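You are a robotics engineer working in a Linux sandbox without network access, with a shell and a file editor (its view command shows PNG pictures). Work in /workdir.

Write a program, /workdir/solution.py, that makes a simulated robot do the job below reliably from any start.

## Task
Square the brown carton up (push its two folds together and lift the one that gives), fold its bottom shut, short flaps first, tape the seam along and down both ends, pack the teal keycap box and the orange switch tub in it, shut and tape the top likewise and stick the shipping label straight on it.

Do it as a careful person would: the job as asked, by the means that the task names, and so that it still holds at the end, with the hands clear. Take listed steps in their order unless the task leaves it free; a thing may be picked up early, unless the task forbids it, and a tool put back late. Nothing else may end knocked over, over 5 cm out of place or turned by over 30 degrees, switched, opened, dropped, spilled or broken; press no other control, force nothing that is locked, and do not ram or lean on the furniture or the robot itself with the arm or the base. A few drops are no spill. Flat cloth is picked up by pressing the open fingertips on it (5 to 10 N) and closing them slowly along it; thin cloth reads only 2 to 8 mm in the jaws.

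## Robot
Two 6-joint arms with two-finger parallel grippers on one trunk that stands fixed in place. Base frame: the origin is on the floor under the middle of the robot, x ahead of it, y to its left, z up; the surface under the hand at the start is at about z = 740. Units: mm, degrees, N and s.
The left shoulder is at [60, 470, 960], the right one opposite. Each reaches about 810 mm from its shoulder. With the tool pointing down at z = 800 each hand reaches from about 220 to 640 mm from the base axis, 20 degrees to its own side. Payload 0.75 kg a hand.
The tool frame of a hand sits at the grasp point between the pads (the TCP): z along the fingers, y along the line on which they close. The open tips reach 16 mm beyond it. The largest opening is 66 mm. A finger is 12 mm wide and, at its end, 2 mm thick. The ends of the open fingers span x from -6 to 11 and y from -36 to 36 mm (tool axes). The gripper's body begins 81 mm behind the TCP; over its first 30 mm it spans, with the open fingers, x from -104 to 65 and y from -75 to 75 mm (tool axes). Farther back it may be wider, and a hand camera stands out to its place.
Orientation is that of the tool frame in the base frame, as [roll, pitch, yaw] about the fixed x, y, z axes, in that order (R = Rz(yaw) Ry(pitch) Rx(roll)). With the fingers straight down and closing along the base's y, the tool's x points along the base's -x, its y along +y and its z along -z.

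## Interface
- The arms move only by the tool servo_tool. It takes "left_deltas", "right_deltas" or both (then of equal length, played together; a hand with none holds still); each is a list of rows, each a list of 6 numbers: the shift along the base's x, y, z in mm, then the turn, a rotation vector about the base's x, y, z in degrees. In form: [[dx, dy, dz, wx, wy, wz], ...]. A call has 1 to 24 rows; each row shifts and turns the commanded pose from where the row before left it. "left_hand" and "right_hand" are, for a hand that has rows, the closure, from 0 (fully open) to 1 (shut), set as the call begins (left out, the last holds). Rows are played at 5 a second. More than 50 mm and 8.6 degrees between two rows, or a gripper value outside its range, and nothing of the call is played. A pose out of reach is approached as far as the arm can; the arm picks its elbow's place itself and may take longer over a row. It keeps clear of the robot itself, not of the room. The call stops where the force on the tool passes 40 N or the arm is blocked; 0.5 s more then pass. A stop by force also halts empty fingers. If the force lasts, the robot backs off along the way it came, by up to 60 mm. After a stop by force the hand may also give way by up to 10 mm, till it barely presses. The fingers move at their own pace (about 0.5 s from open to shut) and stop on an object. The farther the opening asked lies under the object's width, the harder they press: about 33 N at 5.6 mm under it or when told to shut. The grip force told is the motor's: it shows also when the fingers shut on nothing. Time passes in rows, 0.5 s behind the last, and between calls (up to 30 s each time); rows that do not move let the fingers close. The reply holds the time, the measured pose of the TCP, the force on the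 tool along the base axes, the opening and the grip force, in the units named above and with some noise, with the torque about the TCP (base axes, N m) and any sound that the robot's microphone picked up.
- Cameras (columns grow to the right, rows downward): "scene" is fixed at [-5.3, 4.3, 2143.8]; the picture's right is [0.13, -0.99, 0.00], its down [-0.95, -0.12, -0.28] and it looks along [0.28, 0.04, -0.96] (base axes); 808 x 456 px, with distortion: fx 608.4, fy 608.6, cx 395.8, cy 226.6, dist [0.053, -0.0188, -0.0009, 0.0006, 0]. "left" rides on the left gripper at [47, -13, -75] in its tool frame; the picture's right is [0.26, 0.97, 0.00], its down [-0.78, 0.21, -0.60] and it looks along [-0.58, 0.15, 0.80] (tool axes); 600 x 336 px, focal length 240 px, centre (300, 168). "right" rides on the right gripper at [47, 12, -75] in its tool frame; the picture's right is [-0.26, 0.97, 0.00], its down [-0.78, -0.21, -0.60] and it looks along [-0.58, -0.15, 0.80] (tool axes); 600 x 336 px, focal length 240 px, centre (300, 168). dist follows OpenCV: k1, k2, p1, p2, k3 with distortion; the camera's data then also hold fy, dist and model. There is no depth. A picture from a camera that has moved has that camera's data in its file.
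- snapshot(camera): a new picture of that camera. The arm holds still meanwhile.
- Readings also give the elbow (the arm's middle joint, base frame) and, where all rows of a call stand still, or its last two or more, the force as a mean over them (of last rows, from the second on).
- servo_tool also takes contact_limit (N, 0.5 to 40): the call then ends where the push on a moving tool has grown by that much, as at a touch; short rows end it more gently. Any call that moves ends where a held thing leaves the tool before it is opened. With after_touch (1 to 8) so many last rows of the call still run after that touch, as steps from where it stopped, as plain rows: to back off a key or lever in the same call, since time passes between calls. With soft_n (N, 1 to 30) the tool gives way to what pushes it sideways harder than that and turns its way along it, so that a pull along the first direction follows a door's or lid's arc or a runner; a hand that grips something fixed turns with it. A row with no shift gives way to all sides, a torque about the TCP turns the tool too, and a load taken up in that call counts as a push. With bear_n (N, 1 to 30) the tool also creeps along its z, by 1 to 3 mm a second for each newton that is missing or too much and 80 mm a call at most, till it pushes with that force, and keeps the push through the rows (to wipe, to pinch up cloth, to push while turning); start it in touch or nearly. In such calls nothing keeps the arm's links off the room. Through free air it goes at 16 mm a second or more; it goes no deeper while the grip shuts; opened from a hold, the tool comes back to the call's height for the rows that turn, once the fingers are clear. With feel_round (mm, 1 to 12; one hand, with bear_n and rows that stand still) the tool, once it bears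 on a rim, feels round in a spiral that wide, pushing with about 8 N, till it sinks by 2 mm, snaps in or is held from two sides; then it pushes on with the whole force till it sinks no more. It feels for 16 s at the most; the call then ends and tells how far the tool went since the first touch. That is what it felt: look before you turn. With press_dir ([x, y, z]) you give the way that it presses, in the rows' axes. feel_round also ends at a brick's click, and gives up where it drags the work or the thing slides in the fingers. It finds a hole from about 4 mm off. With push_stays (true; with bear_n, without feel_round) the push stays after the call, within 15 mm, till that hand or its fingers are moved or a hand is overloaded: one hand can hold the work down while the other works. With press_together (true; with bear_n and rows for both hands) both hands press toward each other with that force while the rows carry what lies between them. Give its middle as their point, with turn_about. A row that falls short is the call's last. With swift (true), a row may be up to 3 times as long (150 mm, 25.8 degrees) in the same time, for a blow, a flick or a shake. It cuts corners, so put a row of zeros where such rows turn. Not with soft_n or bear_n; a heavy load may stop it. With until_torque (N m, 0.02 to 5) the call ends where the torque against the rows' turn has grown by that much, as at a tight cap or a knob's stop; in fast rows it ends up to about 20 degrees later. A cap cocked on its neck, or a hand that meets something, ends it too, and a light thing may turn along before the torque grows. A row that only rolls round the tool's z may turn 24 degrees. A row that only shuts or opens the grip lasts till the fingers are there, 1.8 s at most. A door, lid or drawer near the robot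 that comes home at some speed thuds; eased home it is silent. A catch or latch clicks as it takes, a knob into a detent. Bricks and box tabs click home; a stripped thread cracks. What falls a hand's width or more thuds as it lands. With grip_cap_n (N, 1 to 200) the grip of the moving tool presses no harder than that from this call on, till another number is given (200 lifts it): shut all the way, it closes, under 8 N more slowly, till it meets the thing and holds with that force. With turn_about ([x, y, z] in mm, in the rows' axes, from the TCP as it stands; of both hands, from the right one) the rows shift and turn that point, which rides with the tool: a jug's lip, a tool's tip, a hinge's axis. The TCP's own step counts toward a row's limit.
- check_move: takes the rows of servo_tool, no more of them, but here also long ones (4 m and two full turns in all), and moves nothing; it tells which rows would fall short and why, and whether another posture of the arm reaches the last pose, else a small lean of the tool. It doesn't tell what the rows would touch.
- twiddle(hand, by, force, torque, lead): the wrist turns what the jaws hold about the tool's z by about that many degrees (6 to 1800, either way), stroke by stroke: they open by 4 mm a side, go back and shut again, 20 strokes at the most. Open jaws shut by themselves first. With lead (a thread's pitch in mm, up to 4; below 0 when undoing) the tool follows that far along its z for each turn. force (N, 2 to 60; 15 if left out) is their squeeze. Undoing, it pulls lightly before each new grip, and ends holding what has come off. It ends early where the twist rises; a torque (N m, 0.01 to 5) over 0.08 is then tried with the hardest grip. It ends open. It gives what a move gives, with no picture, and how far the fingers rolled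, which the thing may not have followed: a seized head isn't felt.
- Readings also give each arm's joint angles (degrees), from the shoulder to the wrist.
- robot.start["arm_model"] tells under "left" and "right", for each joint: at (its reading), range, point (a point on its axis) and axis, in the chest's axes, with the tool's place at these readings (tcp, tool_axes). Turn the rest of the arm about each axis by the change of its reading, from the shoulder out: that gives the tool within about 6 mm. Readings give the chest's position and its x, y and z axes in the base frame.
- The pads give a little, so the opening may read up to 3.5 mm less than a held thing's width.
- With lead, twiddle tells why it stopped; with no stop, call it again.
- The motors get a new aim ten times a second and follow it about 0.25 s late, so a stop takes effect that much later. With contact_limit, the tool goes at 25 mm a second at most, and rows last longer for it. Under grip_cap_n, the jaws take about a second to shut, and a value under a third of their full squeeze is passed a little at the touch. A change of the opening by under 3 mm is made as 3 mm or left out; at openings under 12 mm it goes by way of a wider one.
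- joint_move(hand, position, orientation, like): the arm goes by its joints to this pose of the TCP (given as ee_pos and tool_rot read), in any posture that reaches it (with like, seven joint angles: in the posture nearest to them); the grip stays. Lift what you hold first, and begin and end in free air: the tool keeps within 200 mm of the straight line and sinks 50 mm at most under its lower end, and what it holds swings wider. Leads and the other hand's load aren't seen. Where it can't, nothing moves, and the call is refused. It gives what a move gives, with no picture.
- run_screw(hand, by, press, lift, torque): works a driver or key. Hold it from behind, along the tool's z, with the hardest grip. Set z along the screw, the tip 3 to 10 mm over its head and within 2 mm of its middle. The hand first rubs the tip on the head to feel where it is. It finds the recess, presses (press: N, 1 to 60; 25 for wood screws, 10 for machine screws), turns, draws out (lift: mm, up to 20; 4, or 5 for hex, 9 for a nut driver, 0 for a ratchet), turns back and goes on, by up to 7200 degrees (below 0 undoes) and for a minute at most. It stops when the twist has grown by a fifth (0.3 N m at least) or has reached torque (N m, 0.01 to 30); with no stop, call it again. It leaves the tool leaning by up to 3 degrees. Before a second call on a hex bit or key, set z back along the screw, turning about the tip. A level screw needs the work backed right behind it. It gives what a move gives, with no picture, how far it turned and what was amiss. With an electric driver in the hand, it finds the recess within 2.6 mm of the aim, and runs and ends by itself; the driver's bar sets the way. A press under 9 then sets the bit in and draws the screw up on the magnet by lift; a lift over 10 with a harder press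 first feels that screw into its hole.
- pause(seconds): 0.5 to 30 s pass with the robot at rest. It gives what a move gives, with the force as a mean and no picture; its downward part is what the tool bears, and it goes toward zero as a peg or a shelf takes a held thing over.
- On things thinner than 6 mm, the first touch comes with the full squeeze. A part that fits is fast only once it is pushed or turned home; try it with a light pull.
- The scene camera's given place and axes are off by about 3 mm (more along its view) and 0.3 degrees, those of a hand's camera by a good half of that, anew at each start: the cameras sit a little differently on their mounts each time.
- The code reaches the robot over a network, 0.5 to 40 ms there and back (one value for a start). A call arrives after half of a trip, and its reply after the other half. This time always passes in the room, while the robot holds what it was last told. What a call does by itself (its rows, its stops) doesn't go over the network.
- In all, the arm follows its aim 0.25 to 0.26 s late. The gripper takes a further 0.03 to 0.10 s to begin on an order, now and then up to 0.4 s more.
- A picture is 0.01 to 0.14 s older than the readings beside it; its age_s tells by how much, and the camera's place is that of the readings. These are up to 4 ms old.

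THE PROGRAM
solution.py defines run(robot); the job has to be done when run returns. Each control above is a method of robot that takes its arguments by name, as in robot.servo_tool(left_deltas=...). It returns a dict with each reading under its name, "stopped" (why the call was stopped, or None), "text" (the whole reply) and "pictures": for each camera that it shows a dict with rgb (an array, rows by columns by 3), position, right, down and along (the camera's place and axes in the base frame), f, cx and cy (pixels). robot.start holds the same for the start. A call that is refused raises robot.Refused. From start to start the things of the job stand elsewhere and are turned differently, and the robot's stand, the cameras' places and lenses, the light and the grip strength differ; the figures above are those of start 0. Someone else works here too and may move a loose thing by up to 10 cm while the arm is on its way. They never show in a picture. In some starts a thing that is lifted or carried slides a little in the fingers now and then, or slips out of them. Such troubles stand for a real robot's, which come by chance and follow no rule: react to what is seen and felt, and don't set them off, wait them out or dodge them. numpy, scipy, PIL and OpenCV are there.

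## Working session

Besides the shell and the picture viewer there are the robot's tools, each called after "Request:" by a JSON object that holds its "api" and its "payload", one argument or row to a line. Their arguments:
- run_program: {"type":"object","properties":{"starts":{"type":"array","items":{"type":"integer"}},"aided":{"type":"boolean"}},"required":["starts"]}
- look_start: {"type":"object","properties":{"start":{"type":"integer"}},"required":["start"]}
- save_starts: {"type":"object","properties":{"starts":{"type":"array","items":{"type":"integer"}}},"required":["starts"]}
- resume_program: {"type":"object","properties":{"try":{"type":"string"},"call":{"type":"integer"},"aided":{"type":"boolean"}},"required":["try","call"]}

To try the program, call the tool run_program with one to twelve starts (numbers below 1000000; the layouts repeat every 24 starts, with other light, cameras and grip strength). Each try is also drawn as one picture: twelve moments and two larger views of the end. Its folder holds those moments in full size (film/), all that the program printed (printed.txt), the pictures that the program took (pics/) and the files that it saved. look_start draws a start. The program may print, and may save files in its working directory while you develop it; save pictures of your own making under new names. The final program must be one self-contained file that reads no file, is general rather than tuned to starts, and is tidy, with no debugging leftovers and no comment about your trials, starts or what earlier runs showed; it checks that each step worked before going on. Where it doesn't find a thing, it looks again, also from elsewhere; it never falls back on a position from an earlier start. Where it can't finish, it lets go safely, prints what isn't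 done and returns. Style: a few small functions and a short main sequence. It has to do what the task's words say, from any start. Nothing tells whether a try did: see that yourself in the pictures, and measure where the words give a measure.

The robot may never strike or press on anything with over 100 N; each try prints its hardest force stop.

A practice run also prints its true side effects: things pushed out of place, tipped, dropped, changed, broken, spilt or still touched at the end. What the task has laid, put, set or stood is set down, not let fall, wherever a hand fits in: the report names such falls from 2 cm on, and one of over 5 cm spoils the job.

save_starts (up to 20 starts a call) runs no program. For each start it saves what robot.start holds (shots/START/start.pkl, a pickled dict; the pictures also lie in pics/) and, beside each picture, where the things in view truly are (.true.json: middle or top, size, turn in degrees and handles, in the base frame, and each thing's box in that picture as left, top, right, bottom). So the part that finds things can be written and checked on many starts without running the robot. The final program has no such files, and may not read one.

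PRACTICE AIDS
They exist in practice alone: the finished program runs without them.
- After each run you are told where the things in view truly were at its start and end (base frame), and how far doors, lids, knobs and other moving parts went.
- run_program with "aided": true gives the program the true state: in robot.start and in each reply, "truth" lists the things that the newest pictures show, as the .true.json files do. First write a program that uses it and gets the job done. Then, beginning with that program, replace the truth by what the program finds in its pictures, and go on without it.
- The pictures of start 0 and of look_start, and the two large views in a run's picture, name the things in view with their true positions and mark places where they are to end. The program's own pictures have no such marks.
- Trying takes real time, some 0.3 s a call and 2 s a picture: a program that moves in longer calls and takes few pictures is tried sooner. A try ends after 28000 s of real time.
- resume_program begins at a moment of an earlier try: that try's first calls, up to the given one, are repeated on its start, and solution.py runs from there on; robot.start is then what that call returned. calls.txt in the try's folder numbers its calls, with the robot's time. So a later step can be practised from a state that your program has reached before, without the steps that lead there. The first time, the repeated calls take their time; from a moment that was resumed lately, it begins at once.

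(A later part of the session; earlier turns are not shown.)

```bash
cd /workdir && ls s2 && wc s2/*.py && cat mk.sh && cat s2/e_see.py
```

```text
a_geom.py
b_arm.py
c_plan.py
d_cam.py
e_see.py
f_job.py
g_tape.py
h_main.py
z_dev.py
   177    689   4950 s2/a_geom.py
   182    988   8782 s2/b_arm.py
   156   1041   7744 s2/c_plan.py
   183   1140   8815 s2/d_cam.py
   380   2866  21418 s2/e_see.py
   764   4631  36972 s2/f_job.py
   571   3530  27298 s2/g_tape.py
    41    138   1353 s2/h_main.py
   140   1437  11151 s2/z_dev.py
  2594  16460 128483 total
#!/bin/bash
# mk.sh [last step | experiment file] : build a development solution.py
cd /workdir; cat s2/[a-z]_*.py > solution.py
case "$1" in [0-9]*) echo "LAST = $1" >> solution.py;; ?*) cat "$1" >> solution.py;; esac; python3 -c "import solution"


# ---------------------------------------------------------------- fitting shapes to the edges in pictures

DIRECTIONS = 12


def edges(view):
    """For each direction in the picture, how clearly an edge runs that way at each pixel (0 to 127)."""
    lab = cv2.cvtColor(cv2.GaussianBlur(view.rgb.astype(np.float32) / 255, (0, 0), 0.8), cv2.COLOR_RGB2Lab)
    dx, dy = cv2.Sobel(lab, -1, 1, 0), cv2.Sobel(lab, -1, 0, 1)
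    found = []
    for angle in np.arange(DIRECTIONS) * 180 / DIRECTIONS:
        line = np.zeros((9, 9), np.float32)
        for along in np.arange(-4, 4.1, 0.5):
            line[round(4 + along * sin(angle)), round(4 + along * cos(angle))] += 1 / 17
        across = cv2.filter2D(cv2.addWeighted(dy, cos(angle), dx, -sin(angle), 0), -1, line)
        found.append(np.sqrt(cv2.transform(across * across, np.ones((1, 3)))))
    grain, free = float(np.median([layer[::3, ::3] for layer in found])), cv2.erode(view.free, np.ones((3, 3), np.uint8))
    clear = (np.maximum(layer - found[i - DIRECTIONS // 2], 0) for i, layer in enumerate(found))
    return np.array([np.int8(127 * layer / (layer + 2 * grain + 3) * free + 0.5) for layer in clear])


def widened(view, pixels):
    """The view's edges, spread over some pixels, less what is usual in their neighbourhood."""
    if 0 not in view.cache:
        view.cache[0] = edges(view)
    if pixels not in view.cache:
        disc = cv2.getStructuringElement(cv2.MORPH_ELLIPSE, (pixels // 2 * 2 + 1,) * 2)
        wide = (cv2.GaussianBlur(cv2.dilate(np.float32(layer), disc), (0, 0), pixels / 2) for layer in view.cache[0])
        view.cache[pixels] = np.array([np.int8(np.rint(layer - cv2.blur(layer, (20 + 4 * pixels,) * 2)) * view.free) for layer in wide])
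    return view.cache[pixels]


def behind(points, eye, panels, sizes):
    """Which points the panels hide from an eye; a panel spans y and z of its frame."""
    hidden = np.zeros(points.shape[:-1], bool)
    for frames, (width, height) in zip(inverse(panels).swapaxes(0, 1), sizes):
        p, e = apply(frames, points), apply(frames, eye)[:, None]
        met = p + (e - p) * (p[..., :1] / (p[..., :1] - e[..., :1] + 1e-9))
        hidden |= ((p[..., 0] * e[..., 0] < 0) & (np.abs(p[..., 0]) > 2) & (np.abs(met[..., 1]) < width / 2)
                   & (np.abs(met[..., 2] - height / 2) < abs(height) / 2))
    return hidden


def support(views, dashes, panels, sizes, slack):
    """For each of several sets of dashes: how much edge lies under them, and how many of them are in sight."""
    total, seen, middles = np.zeros(len(dashes)), np.zeros(len(dashes)), dashes.mean(2)
    for view in views:
        reach = norm(middles[0].mean(0) - origin(view.pose))
        maps = widened(view, max(1, round(slack * view.focal[0] / reach)))
        a, b = np.moveaxis(view.project(dashes), 2, 0)
        x, y = np.moveaxis(np.rint((a + b) / 2).astype(int), -1, 0)
        weight = np.minimum(norm(b - a) / 8, 1) * (x >= 0) * (y >= 0) * (x < maps.shape[2]) * (y < maps.shape[1])
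        if len(sizes):
            few = slice(None if len(dashes) < 100 else 1)
            weight = weight * ~behind(middles[few], origin(view.pose), panels[few], sizes)
        x, y = x.clip(0, maps.shape[2] - 1), y.clip(0, maps.shape[1] - 1)
        way = np.rint(bearing(*np.moveaxis(b - a, -1, 0)) * DIRECTIONS / 180).astype(int) % DIRECTIONS
        total += (maps[way, y, x] * weight).sum(1) / 127
        seen += (view.free[y, x] * weight).sum(1)
    return total, seen


def fit(views, model, guess, spans, groups=((0, 1, 2),), sizes=(), doubt=lambda tries: 0):
    """The parameters near a guess under which a model's dashes lie on edges, and how well they then do (0 to 1)."""
    best, chance = np.array(guess, float), np.random.default_rng(0)
    for share, slack in ((1, 6), (.4, 4), (.2, 2), (.08, 1), (.04, 1)):
        for group in map(list, groups):
            tries = np.tile(best, (4 if share == 1 and len(group) > 1 else 1, 60 if len(group) == 1 else 300, 1))
            tries[:, 1:, group] += np.take(spans, group) * share * chance.uniform(-1, 1, tries[:, 1:, group].shape)
            total, seen = np.concatenate([support(views, *model(some), sizes, slack) for some in tries], 1)
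            tries = np.concatenate(tries)
            winner = (total - doubt(tries)).argmax()
            best = tries[winner]
    return best, total[winner] / (seen[winner] + 10)


def dashed(*lines, length=12):
    """Lines through corners, cut into dashes."""
    runs = [np.linspace(a, b, max(2, round(norm(np.subtract(b, a)) / length) + 1)) for line in lines for a, b in zip(line, line[1:])]
    return np.concatenate([np.stack([run[:-1], run[1:]], 1) for run in runs])


def placed(frames, dashes):
    return apply(frames, dashes.reshape(-1, 3)).reshape(len(frames), -1, 2, 3)


def rectangle(x0, x1, y0, y1, z):
    return vec((x0, x1, x1, x0, x0), (y0, y0, y1, y1, y0), z)


def circle(x, y, z, radius):
    angles = np.linspace(0, 360, max(13, radius // 2))
    return vec(x + radius * cos(angles), y + radius * sin(angles), z)


# ---------------------------------------------------------------- finding the things on the table

WOOD = vec(.70, .61, .47)
COLOURS = {"wood": ((33, .25, .5), (43, .38, .9)), "brown": ((27, .38, .4), (37, .52, .69)),
           "orange": ((17, .58, .5), (29.5, 1, 2)), "teal": ((150, .18, .2), (197, 1, 2)),
           "blue": ((198, .25, .2), (240, 1, 2)), "white": ((0, 0, .62), (360, .19, 2))}

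# A thing has coloured patches (the first is mainly of the first colour), further edges, marks that tell its ends apart,
# and boxes that enclose it.
Thing = collections.namedtuple("Thing", "colours patches lines marks boxes")
FLAT, KEYCAPS, TUB, GUN, LABEL = "flat carton", "keycap box", "switch tub", "tape gun", "label"
THINGS = {
    FLAT: Thing(["brown"], [rectangle(-181, 181, -120, 120, 9)], [[(-181, y, 9), (181, y, 9)] for y in (-46, 46)],
                [[(x, y, 9), (x, 2.6 * y, 9)] for x in (-32, -28) for y in (-46, 46)], [((-181, -120, 0), (181, 120, 10))]),
    KEYCAPS: Thing(["teal", "white"], [rectangle(-65, 65, -25, 25, 32)], [rectangle(-65, 65, -25, 25, 0)], [],
                   [((-65, -25, 0), (65, 25, 32))]),
    TUB: Thing(["orange"], [circle(0, 0, 62, 27)], [], [], [((-25, -25, 0), (25, 25, 62))]),
    GUN: Thing(["blue"], [circle(35, 8, 55, 37), rectangle(-153, -22, -29, -8, 46)],
               [circle(35, 8, 55, 54), circle(142, -51, 55, 12)], [],
               [((-153, -32, 0), (0, -5, 46)), ((-20, -46, 0), (90, 63, 58)), ((90, -63, 0), (154, 20, 58))]),
    LABEL: Thing(["white"], [rectangle(-50, 50, -38, 38, 75)], [], [rectangle(-26, 92, -60, 60, 75)],
                 [((-26, -60, 0), (92, 60, 75)), ((-50, -38, 72), (-26, 38, 75))])}

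# A gun that has fallen may stand on its roll or show its underside. Its place is then that of the handle.
GUN_UNDERSIDE = [vec((-37.5, -37.5, 70.5, 148.5, 142, 101, -37.5), (-32.5, 24.5, 24.5, -46.5, -57, -45.5, -32.5), -1),
                 vec((-45, -153, -153, -45), (-29, -29, -8, -8), 12), circle(35, 8, 5, 54)[2:12], circle(35, 8, 4, 37)[2:8]]
ON_EDGE, EDGEWISE = "upended tape gun", pose((94, -29, 49), rot_y(-21) @ rot_x(-90))
OVERTURNED, TURNED_OVER = "overturned tape gun", pose((96, -18.5, 56), rot_x(180))
THINGS[ON_EDGE] = Thing(["blue"], [rectangle(-52, 52, -17, 17, 44)],
                        [apply(EDGEWISE, circle(35, 8, z, radius)) for z, radius in ((5, 54), (55, 54), (55, 37))], [],
                        [((-60, -17, 0), (50, 17, 60)), ((55, -30, 0), (230, 30, 150))])
THINGS[OVERTURNED] = Thing(["blue"], [rectangle(-57, 57, -10.5, 10.5, 44)], [apply(TURNED_OVER, line) for line in GUN_UNDERSIDE],
                           [], [apply(TURNED_OVER, np.array(box)) for box in THINGS[GUN].boxes])

# The keycap box and the tub may fall on their sides.
TOPPLED_KEYCAPS, TOPPLED_TUB = "toppled keycap box", "toppled switch tub"
THINGS[TOPPLED_KEYCAPS] = Thing(["teal"], [rectangle(-65, 65, -16, 16, 50)], [rectangle(-65, 65, -16, 16, 0)], [],
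                                [((-65, -16, 0), (65, 16, 50))])
THINGS[TOPPLED_TUB] = Thing(["orange", "white"], [rectangle(19, 31, -25, 25, 34), rectangle(-31, 19, -25, 25, 34)],
                            [apply(pose((x, 0, 26), rot_y(-90)), circle(0, 0, 0, 26)[[9, 10, 11, 0, 1, 2, 3]]) for x in (-31, 19, 31)], [],
                            [((-31, -27, 0), (31, 27, 54))])
WAYS_TO_LIE = {GUN: (GUN, ON_EDGE, OVERTURNED), KEYCAPS: (KEYCAPS, TOPPLED_KEYCAPS), TUB: (TUB, TOPPLED_TUB)}


def balance(rig, views):
    """Set each camera's gains so that the table shows in its known colour."""
    for name in {view.name for view in views}:
        table = grid((310, -400), (600, 450), TABLE, 8)
        seen = np.concatenate([view.sample(view.rgb, table).reshape(-1, 3) for view in views if view.name == name]).astype(float)
        seen = seen[seen[:, 0] > 1.08 * seen[:, 2]]
        if len(seen) > 200:
            rig.gains[name] = WOOD / np.median(seen[seen.sum(1) >= np.median(seen.sum(1))], 0)


def merit(view, points):
    """How steeply and closely a view shows each of a grid of points, if at all."""
    rays = origin(view.pose) - points
    return view.sample(view.free, points) * view.focal[0] * unit(rays)[..., 2] ** 2 / norm(rays)


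def votes(rig, views, colours, points):
    """For a grid of points, the share of the views in which they have one of some colours; NaN where none shows them."""
    coloured, seen = 0, 0
    for view in views:
        if view.name in rig.gains:
            hsv = cv2.cvtColor(np.float32(cv2.blur(view.rgb, (3, 3)) * rig.gains[view.name]), cv2.COLOR_RGB2HSV)
            mask, weight = np.any([cv2.inRange(hsv, *COLOURS[colour]) for colour in colours], 0), merit(view, points) ** 2
            coloured, seen = coloured + weight * view.sample(np.float32(mask), points), seen + weight
    return np.float32(coloured / np.where(seen > 0, seen, np.nan))


def blob(rig, views, thing, low, high, base, cell=4):
    """How well the colours of a thing match between two corners, and at what place and turn they match best."""
    size = int(max(norm(patch[:, :2]).max() for patch in thing.patches) / cell) + 5
    points = grid(np.subtract(low, size * cell), np.add(high, size * cell), base + thing.patches[0][0, 2], cell)
    own, all_of_them = (votes(rig, views, colours, points) for colours in (thing.colours[:1], thing.colours))
    likely, spilling = np.nan_to_num([own, all_of_them], nan=0.35), np.nan_to_num(all_of_them)
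    found = []
    for yaw in range(0, 360, 6):
        corners = [np.int32(8 * (patch @ rot_z(-yaw)[:, :2] / cell + size)) for patch in thing.patches]
        patches = [cv2.fillPoly(np.zeros((2 * size + 1,) * 2, np.float32), [patch], 1, shift=3) for patch in corners]
        inside = np.max(patches, 0)
        around = cv2.dilate(inside, np.ones((9, 9))) - cv2.dilate(inside, np.ones((3, 3)))
        means = [cv2.filter2D(image, -1, area / area.sum()) for image, area in zip((*likely, spilling), (patches[0], inside, around))]
        match = ((means[0] + means[1]) / 2 - means[2])[size:-size, size:-size]
        found.append((match.max(), *points[size:-size, size:-size].reshape(-1, 3)[match.argmax(), :2], yaw))
    return max(found)


def sighting(rig, views, name, low=(230, -450), high=(720, 720), base=TABLE):
    """How well a thing shows between two corners, on the table or at another height, and where it then lies."""
    thing = THINGS[name]
    match, *guess = blob(rig, views, thing, low, high, base)
    dashes = dashed(*thing.patches, *thing.lines)
    views = sorted(views, key=lambda view: merit(view, apply(level(*guess, base), dashes)).mean())[-4:]
    fits = [fit(views, lambda p: (placed(level(*p.T, base), dashes), None), guess + vec(0, 0, end), (14, 14, 8)) for end in (0, 180)]
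    best, quality = max(fits, key=lambda found: found[1])
    ends = level(*best[:2], best[2] + vec(0, 180), base)
    found = ends[support(views, placed(ends, dashed(*thing.marks)), None, (), 3)[0].argmax() if thing.marks else 0]
    find_note(rig, name, match, guess, found, quality)  # DEV
    return quality * (match > 0.37), found


def find(rig, views, name, *region):
    """Where a thing lies; None if it does not show."""
    quality, found = sighting(rig, views, name, *region)
    return found if quality > 0.14 else None


def find_furniture(rig, views):
    """The table, the robot's platform, the wall at the left and the leaflet that leans at the back."""
    points = grid((150, -500), (800, 900), TABLE, 4)
    bare, xs, ys = np.nan_to_num(votes(rig, views, ["wood", "brown"], points)), points[0, :, 0], points[:, 0, 1]
    rig.edge = xs[(np.percentile(bare[ys < 400], 70, axis=0) > 0.4).argmax()]
    wall = ys[np.flatnonzero(np.percentile(bare[:, xs > rig.edge], 90, axis=1) > 0.25)[-1]]
    covered = np.percentile(bare[(ys > wall - 500) & (ys < wall - 300)], 70, axis=0) < 0.3
    back = xs[np.r_[np.flatnonzero(covered & (xs > rig.edge + 350)), -1][0]]
    log('furniture', rig.edge, wall, back)  # DEV
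    rig.clutter = points[::2, ::2][cv2.blur(bare, (3, 3))[::2, ::2] < 0.35]
    rig.furniture = [block(np.eye(4), (rig.edge - 5, -900, 0), (1200, 900, TABLE)),
                     block(np.eye(4), (-300, -900, 0), (175, 900, 835)),
                     block(np.eye(4), (-300, wall + 10, 0), (1200, 1200, 2000)),
                     block(pose((back - 5, 0, TABLE), rot_y(15)), (0, wall - 700, 0), (200, wall, 290))]
    rig.furniture += [block(pose(shoulder(arm.side)), (-55, -55, -130), (55, 55, 45)) for arm in rig.arms]


def vantage(rig, arm, at, distance, tilts, ways=range(0, 360, 30), rolls=range(0, 360, 30)):
    """A pose from which an arm's camera shows a point above its fingers; a way is a bearing along which it looks."""
    tilt, way, roll = combinations(tilts, ways, rolls)
    axes = rot_z(way) @ rot_y(180 - tilt) @ rot_z(roll)
    choices = pose(at - distance * axes[..., 2], axes @ rot_x(-17)) @ inverse(arm.eye)
    return best_poses(rig, arm, choices[:, None], [rig.carton.blocks() if rig.carton else []], OPEN)[0]


def views_from(rig, poses):
    """Pictures from the scene camera and from some hands at these poses."""
    travel(rig, poses, OPEN)
    rig.wait()
    return [View(rig)] + [View(rig, arm) for arm in poses]


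def overviews(rig):
    """Pictures of all of the table that the arms reach, one after another."""
    for arm, x, y in ((rig.left, 470, 520), (rig.right, 430, -290), (rig.left, 470, 230), (rig.right, 450, -50)):
        yield views_from(rig, {arm: vantage(rig, arm, vec(x, y, TABLE), 390, (0, 15, 30))})
        park(rig, arm)


def locate(rig, name, views):
    """Find a thing again near its last place; failing that, look all over the table."""
    near, stray = origin(rig.places.get(name, np.eye(4))), 300 if name == FLAT else 140
    found = find(rig, views, name, near[:2] - stray, near[:2] + stray, near[2]) if name in rig.places else None
    if found is None:
        park(rig)
        found = find(rig, sum(overviews(rig), []), name)
    if found is None:
        raise Failed(f"the {name} is not to be seen")
    rig.places[name] = found
    return found


def seek(rig, thing):
    """Look all over the table for a thing that may have fallen. Returns its name for the way it lies."""
    views, rig.places = [], {name: place for name, place in rig.places.items() if name not in WAYS_TO_LIE[thing]}
    for enough, more in zip((0.3, 0.3, 0.3, 0.17), overviews(rig)):
        views += more
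        sightings = {name: sighting(rig, views, name, (200, -520)) for name in WAYS_TO_LIE[thing]}
        name = max(sightings, key=lambda name: sightings[name][0])
        if sightings[name][0] > enough:
            rig.places[name] = sightings[name][1]
            park(rig, *[rig.right] * (thing == GUN))
            return name
    raise Failed(f"the {thing} is not to be seen")


def last_seen(rig, thing):
    """A thing's name for the way it lies; None if its place is not known."""
    return next((name for name in WAYS_TO_LIE[thing] if name in rig.places), None)


def survey(rig):
    views = calibrate(rig)
    for more in itertools.islice(overviews(rig), 2):
        views += more[1:]
    balance(rig, views)
    find_furniture(rig, views)
    for name in (FLAT, KEYCAPS, TUB, GUN, LABEL):
        found = find(rig, views, name)
        rig.places[name] = locate(rig, name, views) if found is None else found
    rig.gun_home = rig.places[GUN]


# ---------------------------------------------------------------- the standing carton

FAR, LEFT, NEAR, RIGHT = range(4)
UPRIGHT, UPSIDE_DOWN = 98, 170  # the height of the upper flaps when shut; upside down it stands on open flaps
FLAP = 74


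class Carton:
    """The standing carton: its place, its height, how far it is out of square and the angles of its upper flaps."""

    def __init__(self, place, top, skew=0, flaps=(0, 0, 0, 0)):
        self.top, self.skew, self.flaps = top, skew, np.array(flaps, float)
        self.frame = level(*origin(place)[:2], yaw_of(place), TABLE + top)
        self.sizes = [(157, 6 - top), (218, 3 - top)] * 2 + [(146, FLAP), (214, FLAP)] * 2

    def panels(self, x, y, yaw, skew, *flaps):
        """Frames of the walls and of the flaps, with x outward and y along the hinge."""
        across = 77 * vec(sin(skew), cos(skew), 0)
        hinges = [pose((107, 0, -6), rot_z(-skew)), pose(across - 3 * UP, rot_z(90)),
                  pose((-107, 0, -6), rot_z(180 - skew)), pose(-across - 3 * UP, rot_z(270))]
        hinges = [level(x, y, yaw, TABLE + self.top) @ hinge for hinge in hinges]
        return np.stack(hinges + [hinge @ pose(axes=rot_y(-angle)) for hinge, angle in zip(hinges, flaps)], -3)

    def state(self):
        return np.r_[origin(self.frame)[:2], yaw_of(self.frame), self.skew, self.flaps]

    def flap(self, which, angle):
        return self.panels(*self.state())[which] @ pose(axes=rot_y(-angle))

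    def blocks(self, which=range(8)):
        frames = self.panels(*self.state())
        return [block(frames[i], (-2, -self.sizes[i][0] / 2, 0), (2, self.sizes[i][0] / 2, self.sizes[i][1])) for i in which]

    def model(self, states):
        frames, dashes = self.panels(*states.T), []
        for i, (width, height) in enumerate(self.sizes):
            outline = rectangle(0, height, -width / 2, width / 2, 2 * (i < 4))[:, ::-1]
            dashes.append(placed(frames[:, i], dashed(outline[:4] if i > 3 else np.roll(outline[:4], 1, 0))))
        return np.concatenate(dashes, 1), frames

    def fitted(self, views, shift, turn, skew, flaps):
        def doubt(states):
            angles, moved = states[:, 4:], norm(states[:, :2] - origin(self.frame)[:2]) / shift
            return (8 * (1 - np.exp(-((angles - self.flaps) / 20) ** 2)) + np.maximum(angles - 92, 0)).sum(1) + 3 * moved ** 2

        groups = [(0, 1, 2), (0, 1, 2, 3)] + [(3,), (4,), (5,), (6,), (7,)] * bool(flaps)
        state, quality = fit(views, self.model, self.state(), (shift, shift, turn, skew, *[flaps] * 4), groups, self.sizes, doubt)
        return type(self)(level(*state[:3]), self.top, state[3], state[4:]), quality

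    def sought(self, views, skew=5):
        """The carton as some views show it, even if it has been moved; None if it does not fit them."""
        shift, flaps, enough = 25, 90, 0.2
        if self.flaps.min() >= 90:
            self.skew, skew, shift, flaps, enough = 0, 0, 12, 0, 0.17
        found = [self.fitted(views, shift, 10, skew, flaps)]
        if found[0][1] < enough + 0.035:
            states = self.state() + np.random.default_rng(0).uniform(-1, 1, (60, 400, 8)) * vec(190, 190, 60, 0, 0, 0, 0, 0)
            scores = np.array([support(views, self.model(some)[0], None, (), 9)[0] for some in states])
            hopeful = states.reshape(-1, 8)[np.argsort(-scores.ravel())[:60]]
            while len(hopeful) and len(found) < 6:
                found.append(type(self)(level(*hopeful[0, :3]), self.top, self.skew, self.flaps).fitted(views, 22, 10, skew, flaps))
                hopeful = hopeful[norm(hopeful - hopeful[0]) > 25]
        carton, quality = max(found, key=lambda pair: pair[1] + 0.025 * (pair is found[0]))
        carton_note(self, carton, quality, len(views))  # DEV
        return carton if quality > enough else None


class LyingCarton(Carton):
    """The squared carton as it lies on a long wall. Its place is that of the middle of this wall."""

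    def panels(self, x, y, yaw, *angles):
        frames = super().panels(0, 0, 0, *angles)
        hinge = level(x, y, yaw) @ pose((0, -47, 2), rot_x(90) @ rot_z(270))
        return (hinge @ inverse(frames[..., LEFT, :, :]))[..., None, :, :] @ frames


def views_of_carton(rig, distance=400, ways=(75, 90, 105)):
    """Pictures of the carton from above and from the sides of the hands that are empty."""
    at, arms = origin(rig.carton.frame) - 15 * UP, [arm for arm in rig.arms if not len(arm.held)]
    return views_from(rig, {arm: vantage(rig, arm, at, distance, (35, 45), np.multiply(ways, -arm.side)) for arm in arms})


def observe(rig, skew=5):
    """Look at the carton and bring what is known of it up to date. Returns the pictures."""
    for look in ((), (440, (45, 60))):
        views = views_of_carton(rig, *look)
        found = rig.carton.sought(views, skew)
        if found:
            rig.carton = found
            return views
    raise Failed("the carton is not to be seen as it should be")
```

```bash
cd /workdir && sed -n 1,330p s2/f_job.py
```

```text
# ---------------------------------------------------------------- helpers of the steps

def hand(point, along, closing, tip=TIP):
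    return tip_at(vec(*point), aim(along, closing), tip)


def pushing(frame, T, *force):
    """A goal from a pose and a force that are both given in a frame."""
    return frame @ T, frame[:3, :3] @ vec(*force)


def together(goals):
    """Paths for some arms, from a list of their joint goals."""
    return {arm: [goal[arm] for goal in goals] for arm in goals[0]}


def poses_of(goals):
    return {arm: goal[0] for arm, goal in goals.items()}


def withdraw(rig):
    """Let go of whatever the hands pinch or press, and draw them back. What they carry is lifted."""
    for arm in rig.arms:
        back = UP if len(arm.held) else -arm.pose[:3, 2]
        ways = back, unit(UP + back), UP, unit(shoulder(arm.side) + 400 * UP - origin(arm.pose))
        away = [T for T in (shifted(arm.pose, way * 70) for way in ways) if arm.room(arm.joints(T)) > 2]
        with contextlib.suppress(Failed):
            if arm.opening > 1.5 and not len(arm.held):
                arm.hold()
                rig.grip({arm: min(arm.opening + 20, OPEN)})
            rig.move({arm: (away + [arm.target])[0]}, step=12)


def persist(rig, step, *arguments, tries=5, look=True):
    """Do a step; where it goes wrong, draw back, look at the carton and do it anew."""
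    for attempt in range(1, tries + 1):
        try:
            if look and attempt > 1 and rig.carton and FLAT not in rig.places:
                observe(rig, skew=12)
            return step(rig, *arguments)
        except Failed as trouble:
            trouble_note(step, trouble)  # DEV
            withdraw(rig)
            if attempt == tries:
                raise
            print(f"{trouble}: trying again")


def reaching(rig, arm, choices, **details):
    """A need for site_scores: an arm has to reach one of some lists of poses, which are given in the site's frame."""
    return lambda sites: margins(rig, arm, sites[:, None, None] @ choices, **details)


def site_scores(sites, needs, cost):
    """For some frames, how well the worst need is met there. A need gives the margins of its choices at each frame."""
    score = 10 - cost
    for need in needs:
        hopeful = np.flatnonzero(score > -50)
        for some in np.split(hopeful, range(40, len(hopeful), 40)):
            score[some] = np.minimum(score[some], need(sites[some]).max(1) - cost[some])
    site_note(sites, score, needs)  # DEV
    return score


def better_site(rig, scores_at, here, *ranges, tolerance=5):
    """The best of all sites in some ranges of x, y and yaw; None if the present place is about as good."""
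    sites = np.r_[[here], level(*combinations(*ranges))]
    scores = scores_at(rig, sites)
    return sites[scores.argmax()] if scores[0] < scores.max() - tolerance else None


def remoteness(sites, x, y, yaw, per_degree):
    return norm(vec(origin(sites)[:, 0] - x, origin(sites)[:, 1] - y, per_degree * wrap(yaw_of(sites) - yaw))) / 25


def footprint_gaps(rig, frames, half_length, half_width, but=(), height=30):
    """How far a rectangle keeps from everything but the table's top, at each of some frames."""
    outline = dashed(rectangle(-half_length, half_length, -half_width, half_width, height))[::2, 0]
    return distances(apply(frames, outline), surroundings(rig, but)[1:]).min(-1)


# ---------------------------------------------------------------- carrying the keycap box and the tub

ASIDE = -235  # things to the right of this are out of the carton's way
HOVER = pose((40, 0, -125))  # from a grasp to where the hand's camera shows all of the thing
WIDTHS = {KEYCAPS: 48, TOPPLED_KEYCAPS: 31, TUB: 51, TOPPLED_TUB: 51, GUN: 22, ON_EDGE: 34, OVERTURNED: 22}
GRASPS = {name: [tip_at(vec(x, 0, z), rot_z(turn) @ rot_y(180 + tilt))
                 for x in places for turn in (0, 180) for tilt in (-32, -20, -10, 0, 10, 20, 32)]
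          for name, places, z in ((KEYCAPS, range(-45, 46, 15), 15), (TOPPLED_KEYCAPS, range(-45, 46, 15), 25), (TOPPLED_TUB, [0], 11))}
GRASPS[TUB] = [pose((0, 0, 50), rot_z(turn) @ rot_y(180 + tilt)) for turn in range(0, 360, 30) for tilt in (-20, -10, 0, 10)]
SHAPES = {KEYCAPS: [(x, 0, 16, 26) for x in (-45, -15, 15, 45)], TOPPLED_KEYCAPS: [(x, 0, 25, 26) for x in (-45, -15, 15, 45)],
          TUB: [(0, 0, 20, 30), (0, 0, 42, 30)], TOPPLED_TUB: [(-11, 0, 27, 30), (11, 0, 27, 30)]}


def in_tool(grasp, spheres):
    return np.c_[apply(inverse(grasp), np.array(spheres)[:, :3]), np.array(spheres)[:, 3]]


def still_there(rig, arm, name):
    at = origin(rig.places[name])
    found = find(rig, [View(rig, arm)], name, at[:2] - 100, at[:2] + 100, at[2])
    log('still', name, None if found is None else norm(origin(found) - at).round())  # DEV
    return found is not None and norm(origin(found) - at) < 15


def approach(rig, arm, name, plan, opening=OPEN):
    """Come close over a thing, and see on the way that it lies where the plan has it.

    plan makes a list of poses that begins with the grasp."""
    for attempt in range(5):
        expected = rig.places[name]
        pick, *rest = plan(expected)
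        found = locate(rig, name, views_from(rig, {arm: pick @ HOVER}))
        turn = wrap(yaw_of(found) - yaw_of(expected), {GUN: 360, TUB: 1e-3}.get(name, 180))
        rig.places[name] = found = pose(origin(found), rot_z(yaw_of(expected) + turn))
        if norm(origin(found) - origin(expected)) < 15 and abs(turn) < 10 and norm(origin(arm.pose) - origin(pick)) < 150:
            pick = found @ inverse(expected) @ pick
            rig.move({arm: raised(pick, 45)}, grips={arm: opening}, grip_cap_n=200)
            rig.settle(arm)
            if attempt > 1 or still_there(rig, arm, name):
                return pick, *rest
    raise Failed(f"the {name} does not stay in one place")


def check_grip(arm, name):
    if abs(arm.opening - WIDTHS[name]) > 6:
        arm.hold()
        raise Failed(f"the {name} is not in the fingers")


def take_hold(rig, arm, name, pick):
    rig.move({arm: pick}, step=10)
    if origin(arm.pose)[2] > origin(pick)[2] + 8:
        raise Failed(f"a finger came down on the {name}")
    rig.grip({arm: 0})
    check_grip(arm, name)


def let_go(rig, arm, opening, up=100):
    arm.hold()
    rig.grip({arm: opening})
    rig.move({arm: raised(arm.target, up)}, step=15, grip_cap_n=200)


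def unload(rig):
    """Lower whatever the hands still hold until it rests on something, and let go of it."""
    for arm in rig.arms:
        if len(arm.held):
            lowest = (apply(arm.pose, arm.held[:, :3])[:, 2] - arm.held[:, 3]).min()
            with contextlib.suppress(Failed):
                rig.move({arm: raised(arm.pose, TABLE - lowest)}, step=5, contact_limit=18)
            let_go(rig, arm, OPEN)


def hover_over_carton(rig, T):
    """Bring the right hand's load to a pose over the carton and see whether that is still there. Returns how it was moved."""
    start = rig.carton.frame
    for _ in range(3):
        moved = rig.carton.frame @ inverse(start)
        travel(rig, {rig.right: moved @ T})
        found = rig.carton.sought(views_of_carton(rig))
        if not found or norm(difference(rig.carton.frame, found.frame)) < 8:
            return moved
        rig.carton = found
    raise Failed("the carton does not stay in one place")


def set_down(rig, arm, name, put, entry, spare):
    rig.settle(arm)
    rig.follow({arm: [raised(put, 45), raised(put, 22)]}, step=15)
    rig.settle(arm)
    check_grip(arm, name)
    rig.move({arm: put}, step=6)
    let_go(rig, arm, min(WIDTHS[name] + spare, OPEN), 45)
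    rig.move({arm: shifted(put, entry)}, step=15)


def picking_margins(rig, arm, name, place):
    picks = place @ np.array(GRASPS[name])
    return margins(rig, arm, np.stack([picks, raised(picks, 30), picks @ HOVER], 1), [rig.carton.blocks() if rig.carton else []], OPEN, [name])


def carry(rig, arm, name, goals, entry=60 * UP, spare=15):
    """Pick a thing up and set it down at the best of some poses, to which it comes from a given offset."""
    around, grasps = rig.carton.blocks() if rig.carton else [], np.array(GRASPS[name])
    puts = np.array(goals) @ grasps[:, None]
    scores = margins(rig, arm, np.stack([puts, raised(puts, 45), shifted(puts, entry)], 2), [around] * 3, WIDTHS[name] + spare, [name])

    def plan(place):
        best = pick_best(arm, np.minimum(picking_margins(rig, arm, name, place), scores.max(1)) - norm(origin(grasps)[:, :2]) / 8)
        return place @ grasps[best], puts[best, scores[best].argmax()]

    try:
        pick, put = approach(rig, arm, name, plan)
    finally:
        place = rig.places.pop(name)
    grasp = inverse(place) @ pick
    take_hold(rig, arm, name, pick)
    arm.hold(in_tool(grasp, SHAPES[name]))
    try:
        rig.move({arm: raised(pick, 50)}, step=15)
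        if rig.carton:
            put = hover_over_carton(rig, shifted(put, entry)) @ put
        else:
            travel(rig, {arm: shifted(put, entry)})
        set_down(rig, arm, name, put, entry, spare)
    except Failed:
        if len(arm.held):
            withdraw(rig)
            with contextlib.suppress(Failed):
                travel(rig, {arm: raised(pick, 60)})
                set_down(rig, arm, name, pick, 60 * UP, spare)
            unload(rig)
        raise
    rig.places[name] = put @ inverse(grasp)


def free_spots(rig, name, xs, ys, wish, arms):
    """Poses for a thing near a wished place, on the bare table or on the flat carton, within reach of some arms."""
    spots = level(*combinations(xs, ys, range(0, 180, 30)))
    half = vec(*THINGS[name].boxes[0][1][:2])
    things = [block(T, (-75, -65, -9), (100, 65, 9)) for T in rig.places.values()]
    clutter = rig.clutter[(distances(rig.clutter, things) > 0) & (rig.clutter[:, 1] < ys[-1] + 120)][::3]
    bare = (np.abs(apply(inverse(spots), clutter)[..., :2]) - half).max(-1).min(-1)
    on_flat = (np.abs(apply(inverse(rig.places.get(FLAT, np.eye(4))), origin(spots))[:, :2]) < (175, 115) - half[0]).all(1)
    gap = np.where(on_flat, np.minimum(footprint_gaps(rig, spots, *half, [name, FLAT]), 55), footprint_gaps(rig, spots, *half, [name]))
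    stretch = sum(np.maximum(norm((origin(spots) - shoulder(arm.side))[:, :2]) - 570, 0) for arm in arms)
    best = (np.minimum(np.minimum(bare, 25), gap - 45) - norm(origin(spots)[:, :2] - wish) / 8 - stretch).argmax()
    return [spots[best] @ pose((0, 0, 9 * on_flat[best]), rot_z(turn)) for turn in range(0, 360, 45 if name == TUB else 180)]


def set_aside(rig, name):
    """Move a thing to the right of where the carton is handled, by way of the left hand if need be."""
    left, right = (picking_margins(rig, arm, name, rig.places[name]).max() for arm in rig.arms)
    if right < min(3, left - 6):
        spots = free_spots(rig, name, np.arange(rig.edge + 40, 520, 20), range(-140, 100, 20), (380, -20), rig.arms)
        carry(rig, rig.left, name, spots)
        park(rig, rig.left)
    wish = rig.edge + (130 if name in WAYS_TO_LIE[KEYCAPS] else 260), -330
    carry(rig, rig.right, name, free_spots(rig, name, np.arange(rig.edge + 40, 620, 20), range(-440, ASIDE, 20), wish, [rig.right]))


# ---------------------------------------------------------------- squaring the carton up

PAD = vec(2.5, -33, 16)  # the end of one finger of the open hand
FRONT_WALL = pose((-75, 0, 0))  # the middle of the wall that stays on the table, in the flat carton's frame
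CLAMP_SPINS = vec(0, 180, -30, 30, 150, 210)


def fold_poses(gap, heights=(3, 6), angle=0):
    """The left hand as a stop at one fold and a right finger at the other, which is lifted by an angle."""
    late, tilt, radius = max(0, angle - 30) / 60, 25 + angle / 4, gap + np.interp(angle, (9, 16, 45, 90), (149, 147, 145, 146))
    return (hand((-107 - gap, 0, heights[0]), (sin(tilt), 0, -cos(tilt)), (-1, 0, 0)),
            hand((105 + radius * cos(angle), 0, radius * sin(angle) + heights[1] * (1 - late)),
                 (-sin(20 - 13 * late), .55 * late, -cos(20 - 13 * late)), (-1, 0, 0), PAD))


def wedge_pose(angle):
    """The left hand as it bends a short bottom flap into the lying carton."""
    way = 5 + angle / 2.8
    return hand((-105 + 52 * sin(angle) - 7 * cos(angle), -45 - 52 * cos(angle) - 7 * sin(angle), 45),
                (cos(way) * sin(60), sin(way) * sin(60), -cos(60)), (-1, 0, 0))


def clamp_pose(side, gap, spin, lying=False):
    """An open hand against a short wall, in a frame in the middle of the carton, which leans to the right as it lies."""
    tilt = 10 * (lying and side > 0)
    return hand((-side * (105 + gap), 0, 0), (side * cos(tilt), 0, -sin(tilt)), rot_x(spin) @ UP)


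def standing_way(wall, skew=10):
    """Frames of the carton's middle from lying to standing."""
    lying = wall @ pose((90 * sin(skew), -10, 92))
    standing = shifted(lying, (10, 0, 39)) @ pose(axes=rot_x(-90))
    return [lying, *(raised(lying, 120) @ pose(axes=rot_x(-15 * k)) for k in range(7)), raised(standing, 15), raised(standing, -2)]


def clamp_choices(side, way):
    stations = (1, 45), (0, 45), (0, 0), (3, 0), (5, 0), (-1, 0), (-1, 40), (-3, 50)
    return np.array([[way[i] @ clamp_pose(side, gap, spin, i == 0) for i, gap in stations] for spin in CLAMP_SPINS])


def sidestep(sites):
    """How far the carton is slid to the right while its walls rise, so that the right hand still reaches them."""
    return np.clip(origin(sites)[..., 1] - 90, 0, 90)


def squaring_scores(rig, sites):
    def need(arm, choices, opening, share=1):
        at = reaching(rig, arm, np.array(choices), opening=opening, but=[FLAT])
        return lambda sites: at(sites @ pose(vec(share * sidestep(sites), 0, 0)))

    needs = [need(rig.left, [FRONT_WALL @ [wedge_pose(0), wedge_pose(115)]], 0),
             need(rig.right, [FRONT_WALL @ [fold_poses(0, angle=90)[1]]], OPEN)]
    needs += [need(arm, [[FRONT_WALL @ T]], OPEN * (arm is rig.right), 0) for arm, T in zip(rig.arms, fold_poses(16, (12, 12)))]
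    needs += [need(arm, clamp_choices(arm.side, standing_way(FRONT_WALL)), OPEN) for arm in rig.arms]
    cramped = np.maximum(15 - np.minimum(footprint_gaps(rig, sites, 181, 120, [FLAT]), origin(sites)[:, 0] - rig.edge - 90), 0)
    return site_scores(sites, needs, 1.5 * cramped + sidestep(sites) / 20 + remoteness(sites, 380, 100, -100, 7))


PRESS_POINTS = vec(*combinations((-162, -80, 15, 90, 162), (-100, 0, 100)), 9)  # on the flat carton


def press_pose(arm, points):
    """The shut hand on level things, leaning a little so that it reaches both near and far."""
    x, y, _ = np.moveaxis(points - shoulder(arm.side), -1, 0)
    lean = np.interp(np.hypot(x, y), (250, 600, 705), (8, -12, -37))
    return tip_at(points, rot_z(bearing(x, y)) @ rot_y(lean) @ rot_z(-bearing(x, y)) @ rot_y(180))


def pressable(rig, arm, points, spare):
    """Which points on the flat carton a hand can press on, clear of the things and of the robot itself."""
    cells = grid((0, -400), (900, 800), TABLE + 9, 10)
    gap = gaps(arm, joints(arm.side, press_pose(arm, cells)), hand_spheres(arm, 0), surroundings(rig, [FLAT])[1:])
    column, row = np.int32(np.rint((points - cells[0, 0]) / 10)).T[:2]
    return ((gap[row.clip(0, 119), column.clip(0, 89)].T > 2 + spare) & (points[..., 0] > max(rig.edge + 8, 280) + spare)
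            & (np.abs(norm((points - shoulder(arm.side))[..., :2]) - 475) < 230 - spare))


def press_pairs(rig, frames, spare=0):
    """For poses of the flat carton: with which pairs of points under the left and right hands it can be turned."""
    points = np.float32(apply(frames, PRESS_POINTS))
    left, right = (pressable(rig, arm, points, spare) for arm in rig.arms)
    return (left[..., :, None] & right[..., None, :] & (points[..., :, None, 1] - points[..., None, :, 1] > 120 + spare)
            & (norm(PRESS_POINTS[:, None] - PRESS_POINTS) > 230))


def sliding_way(rig, start, goal):
```

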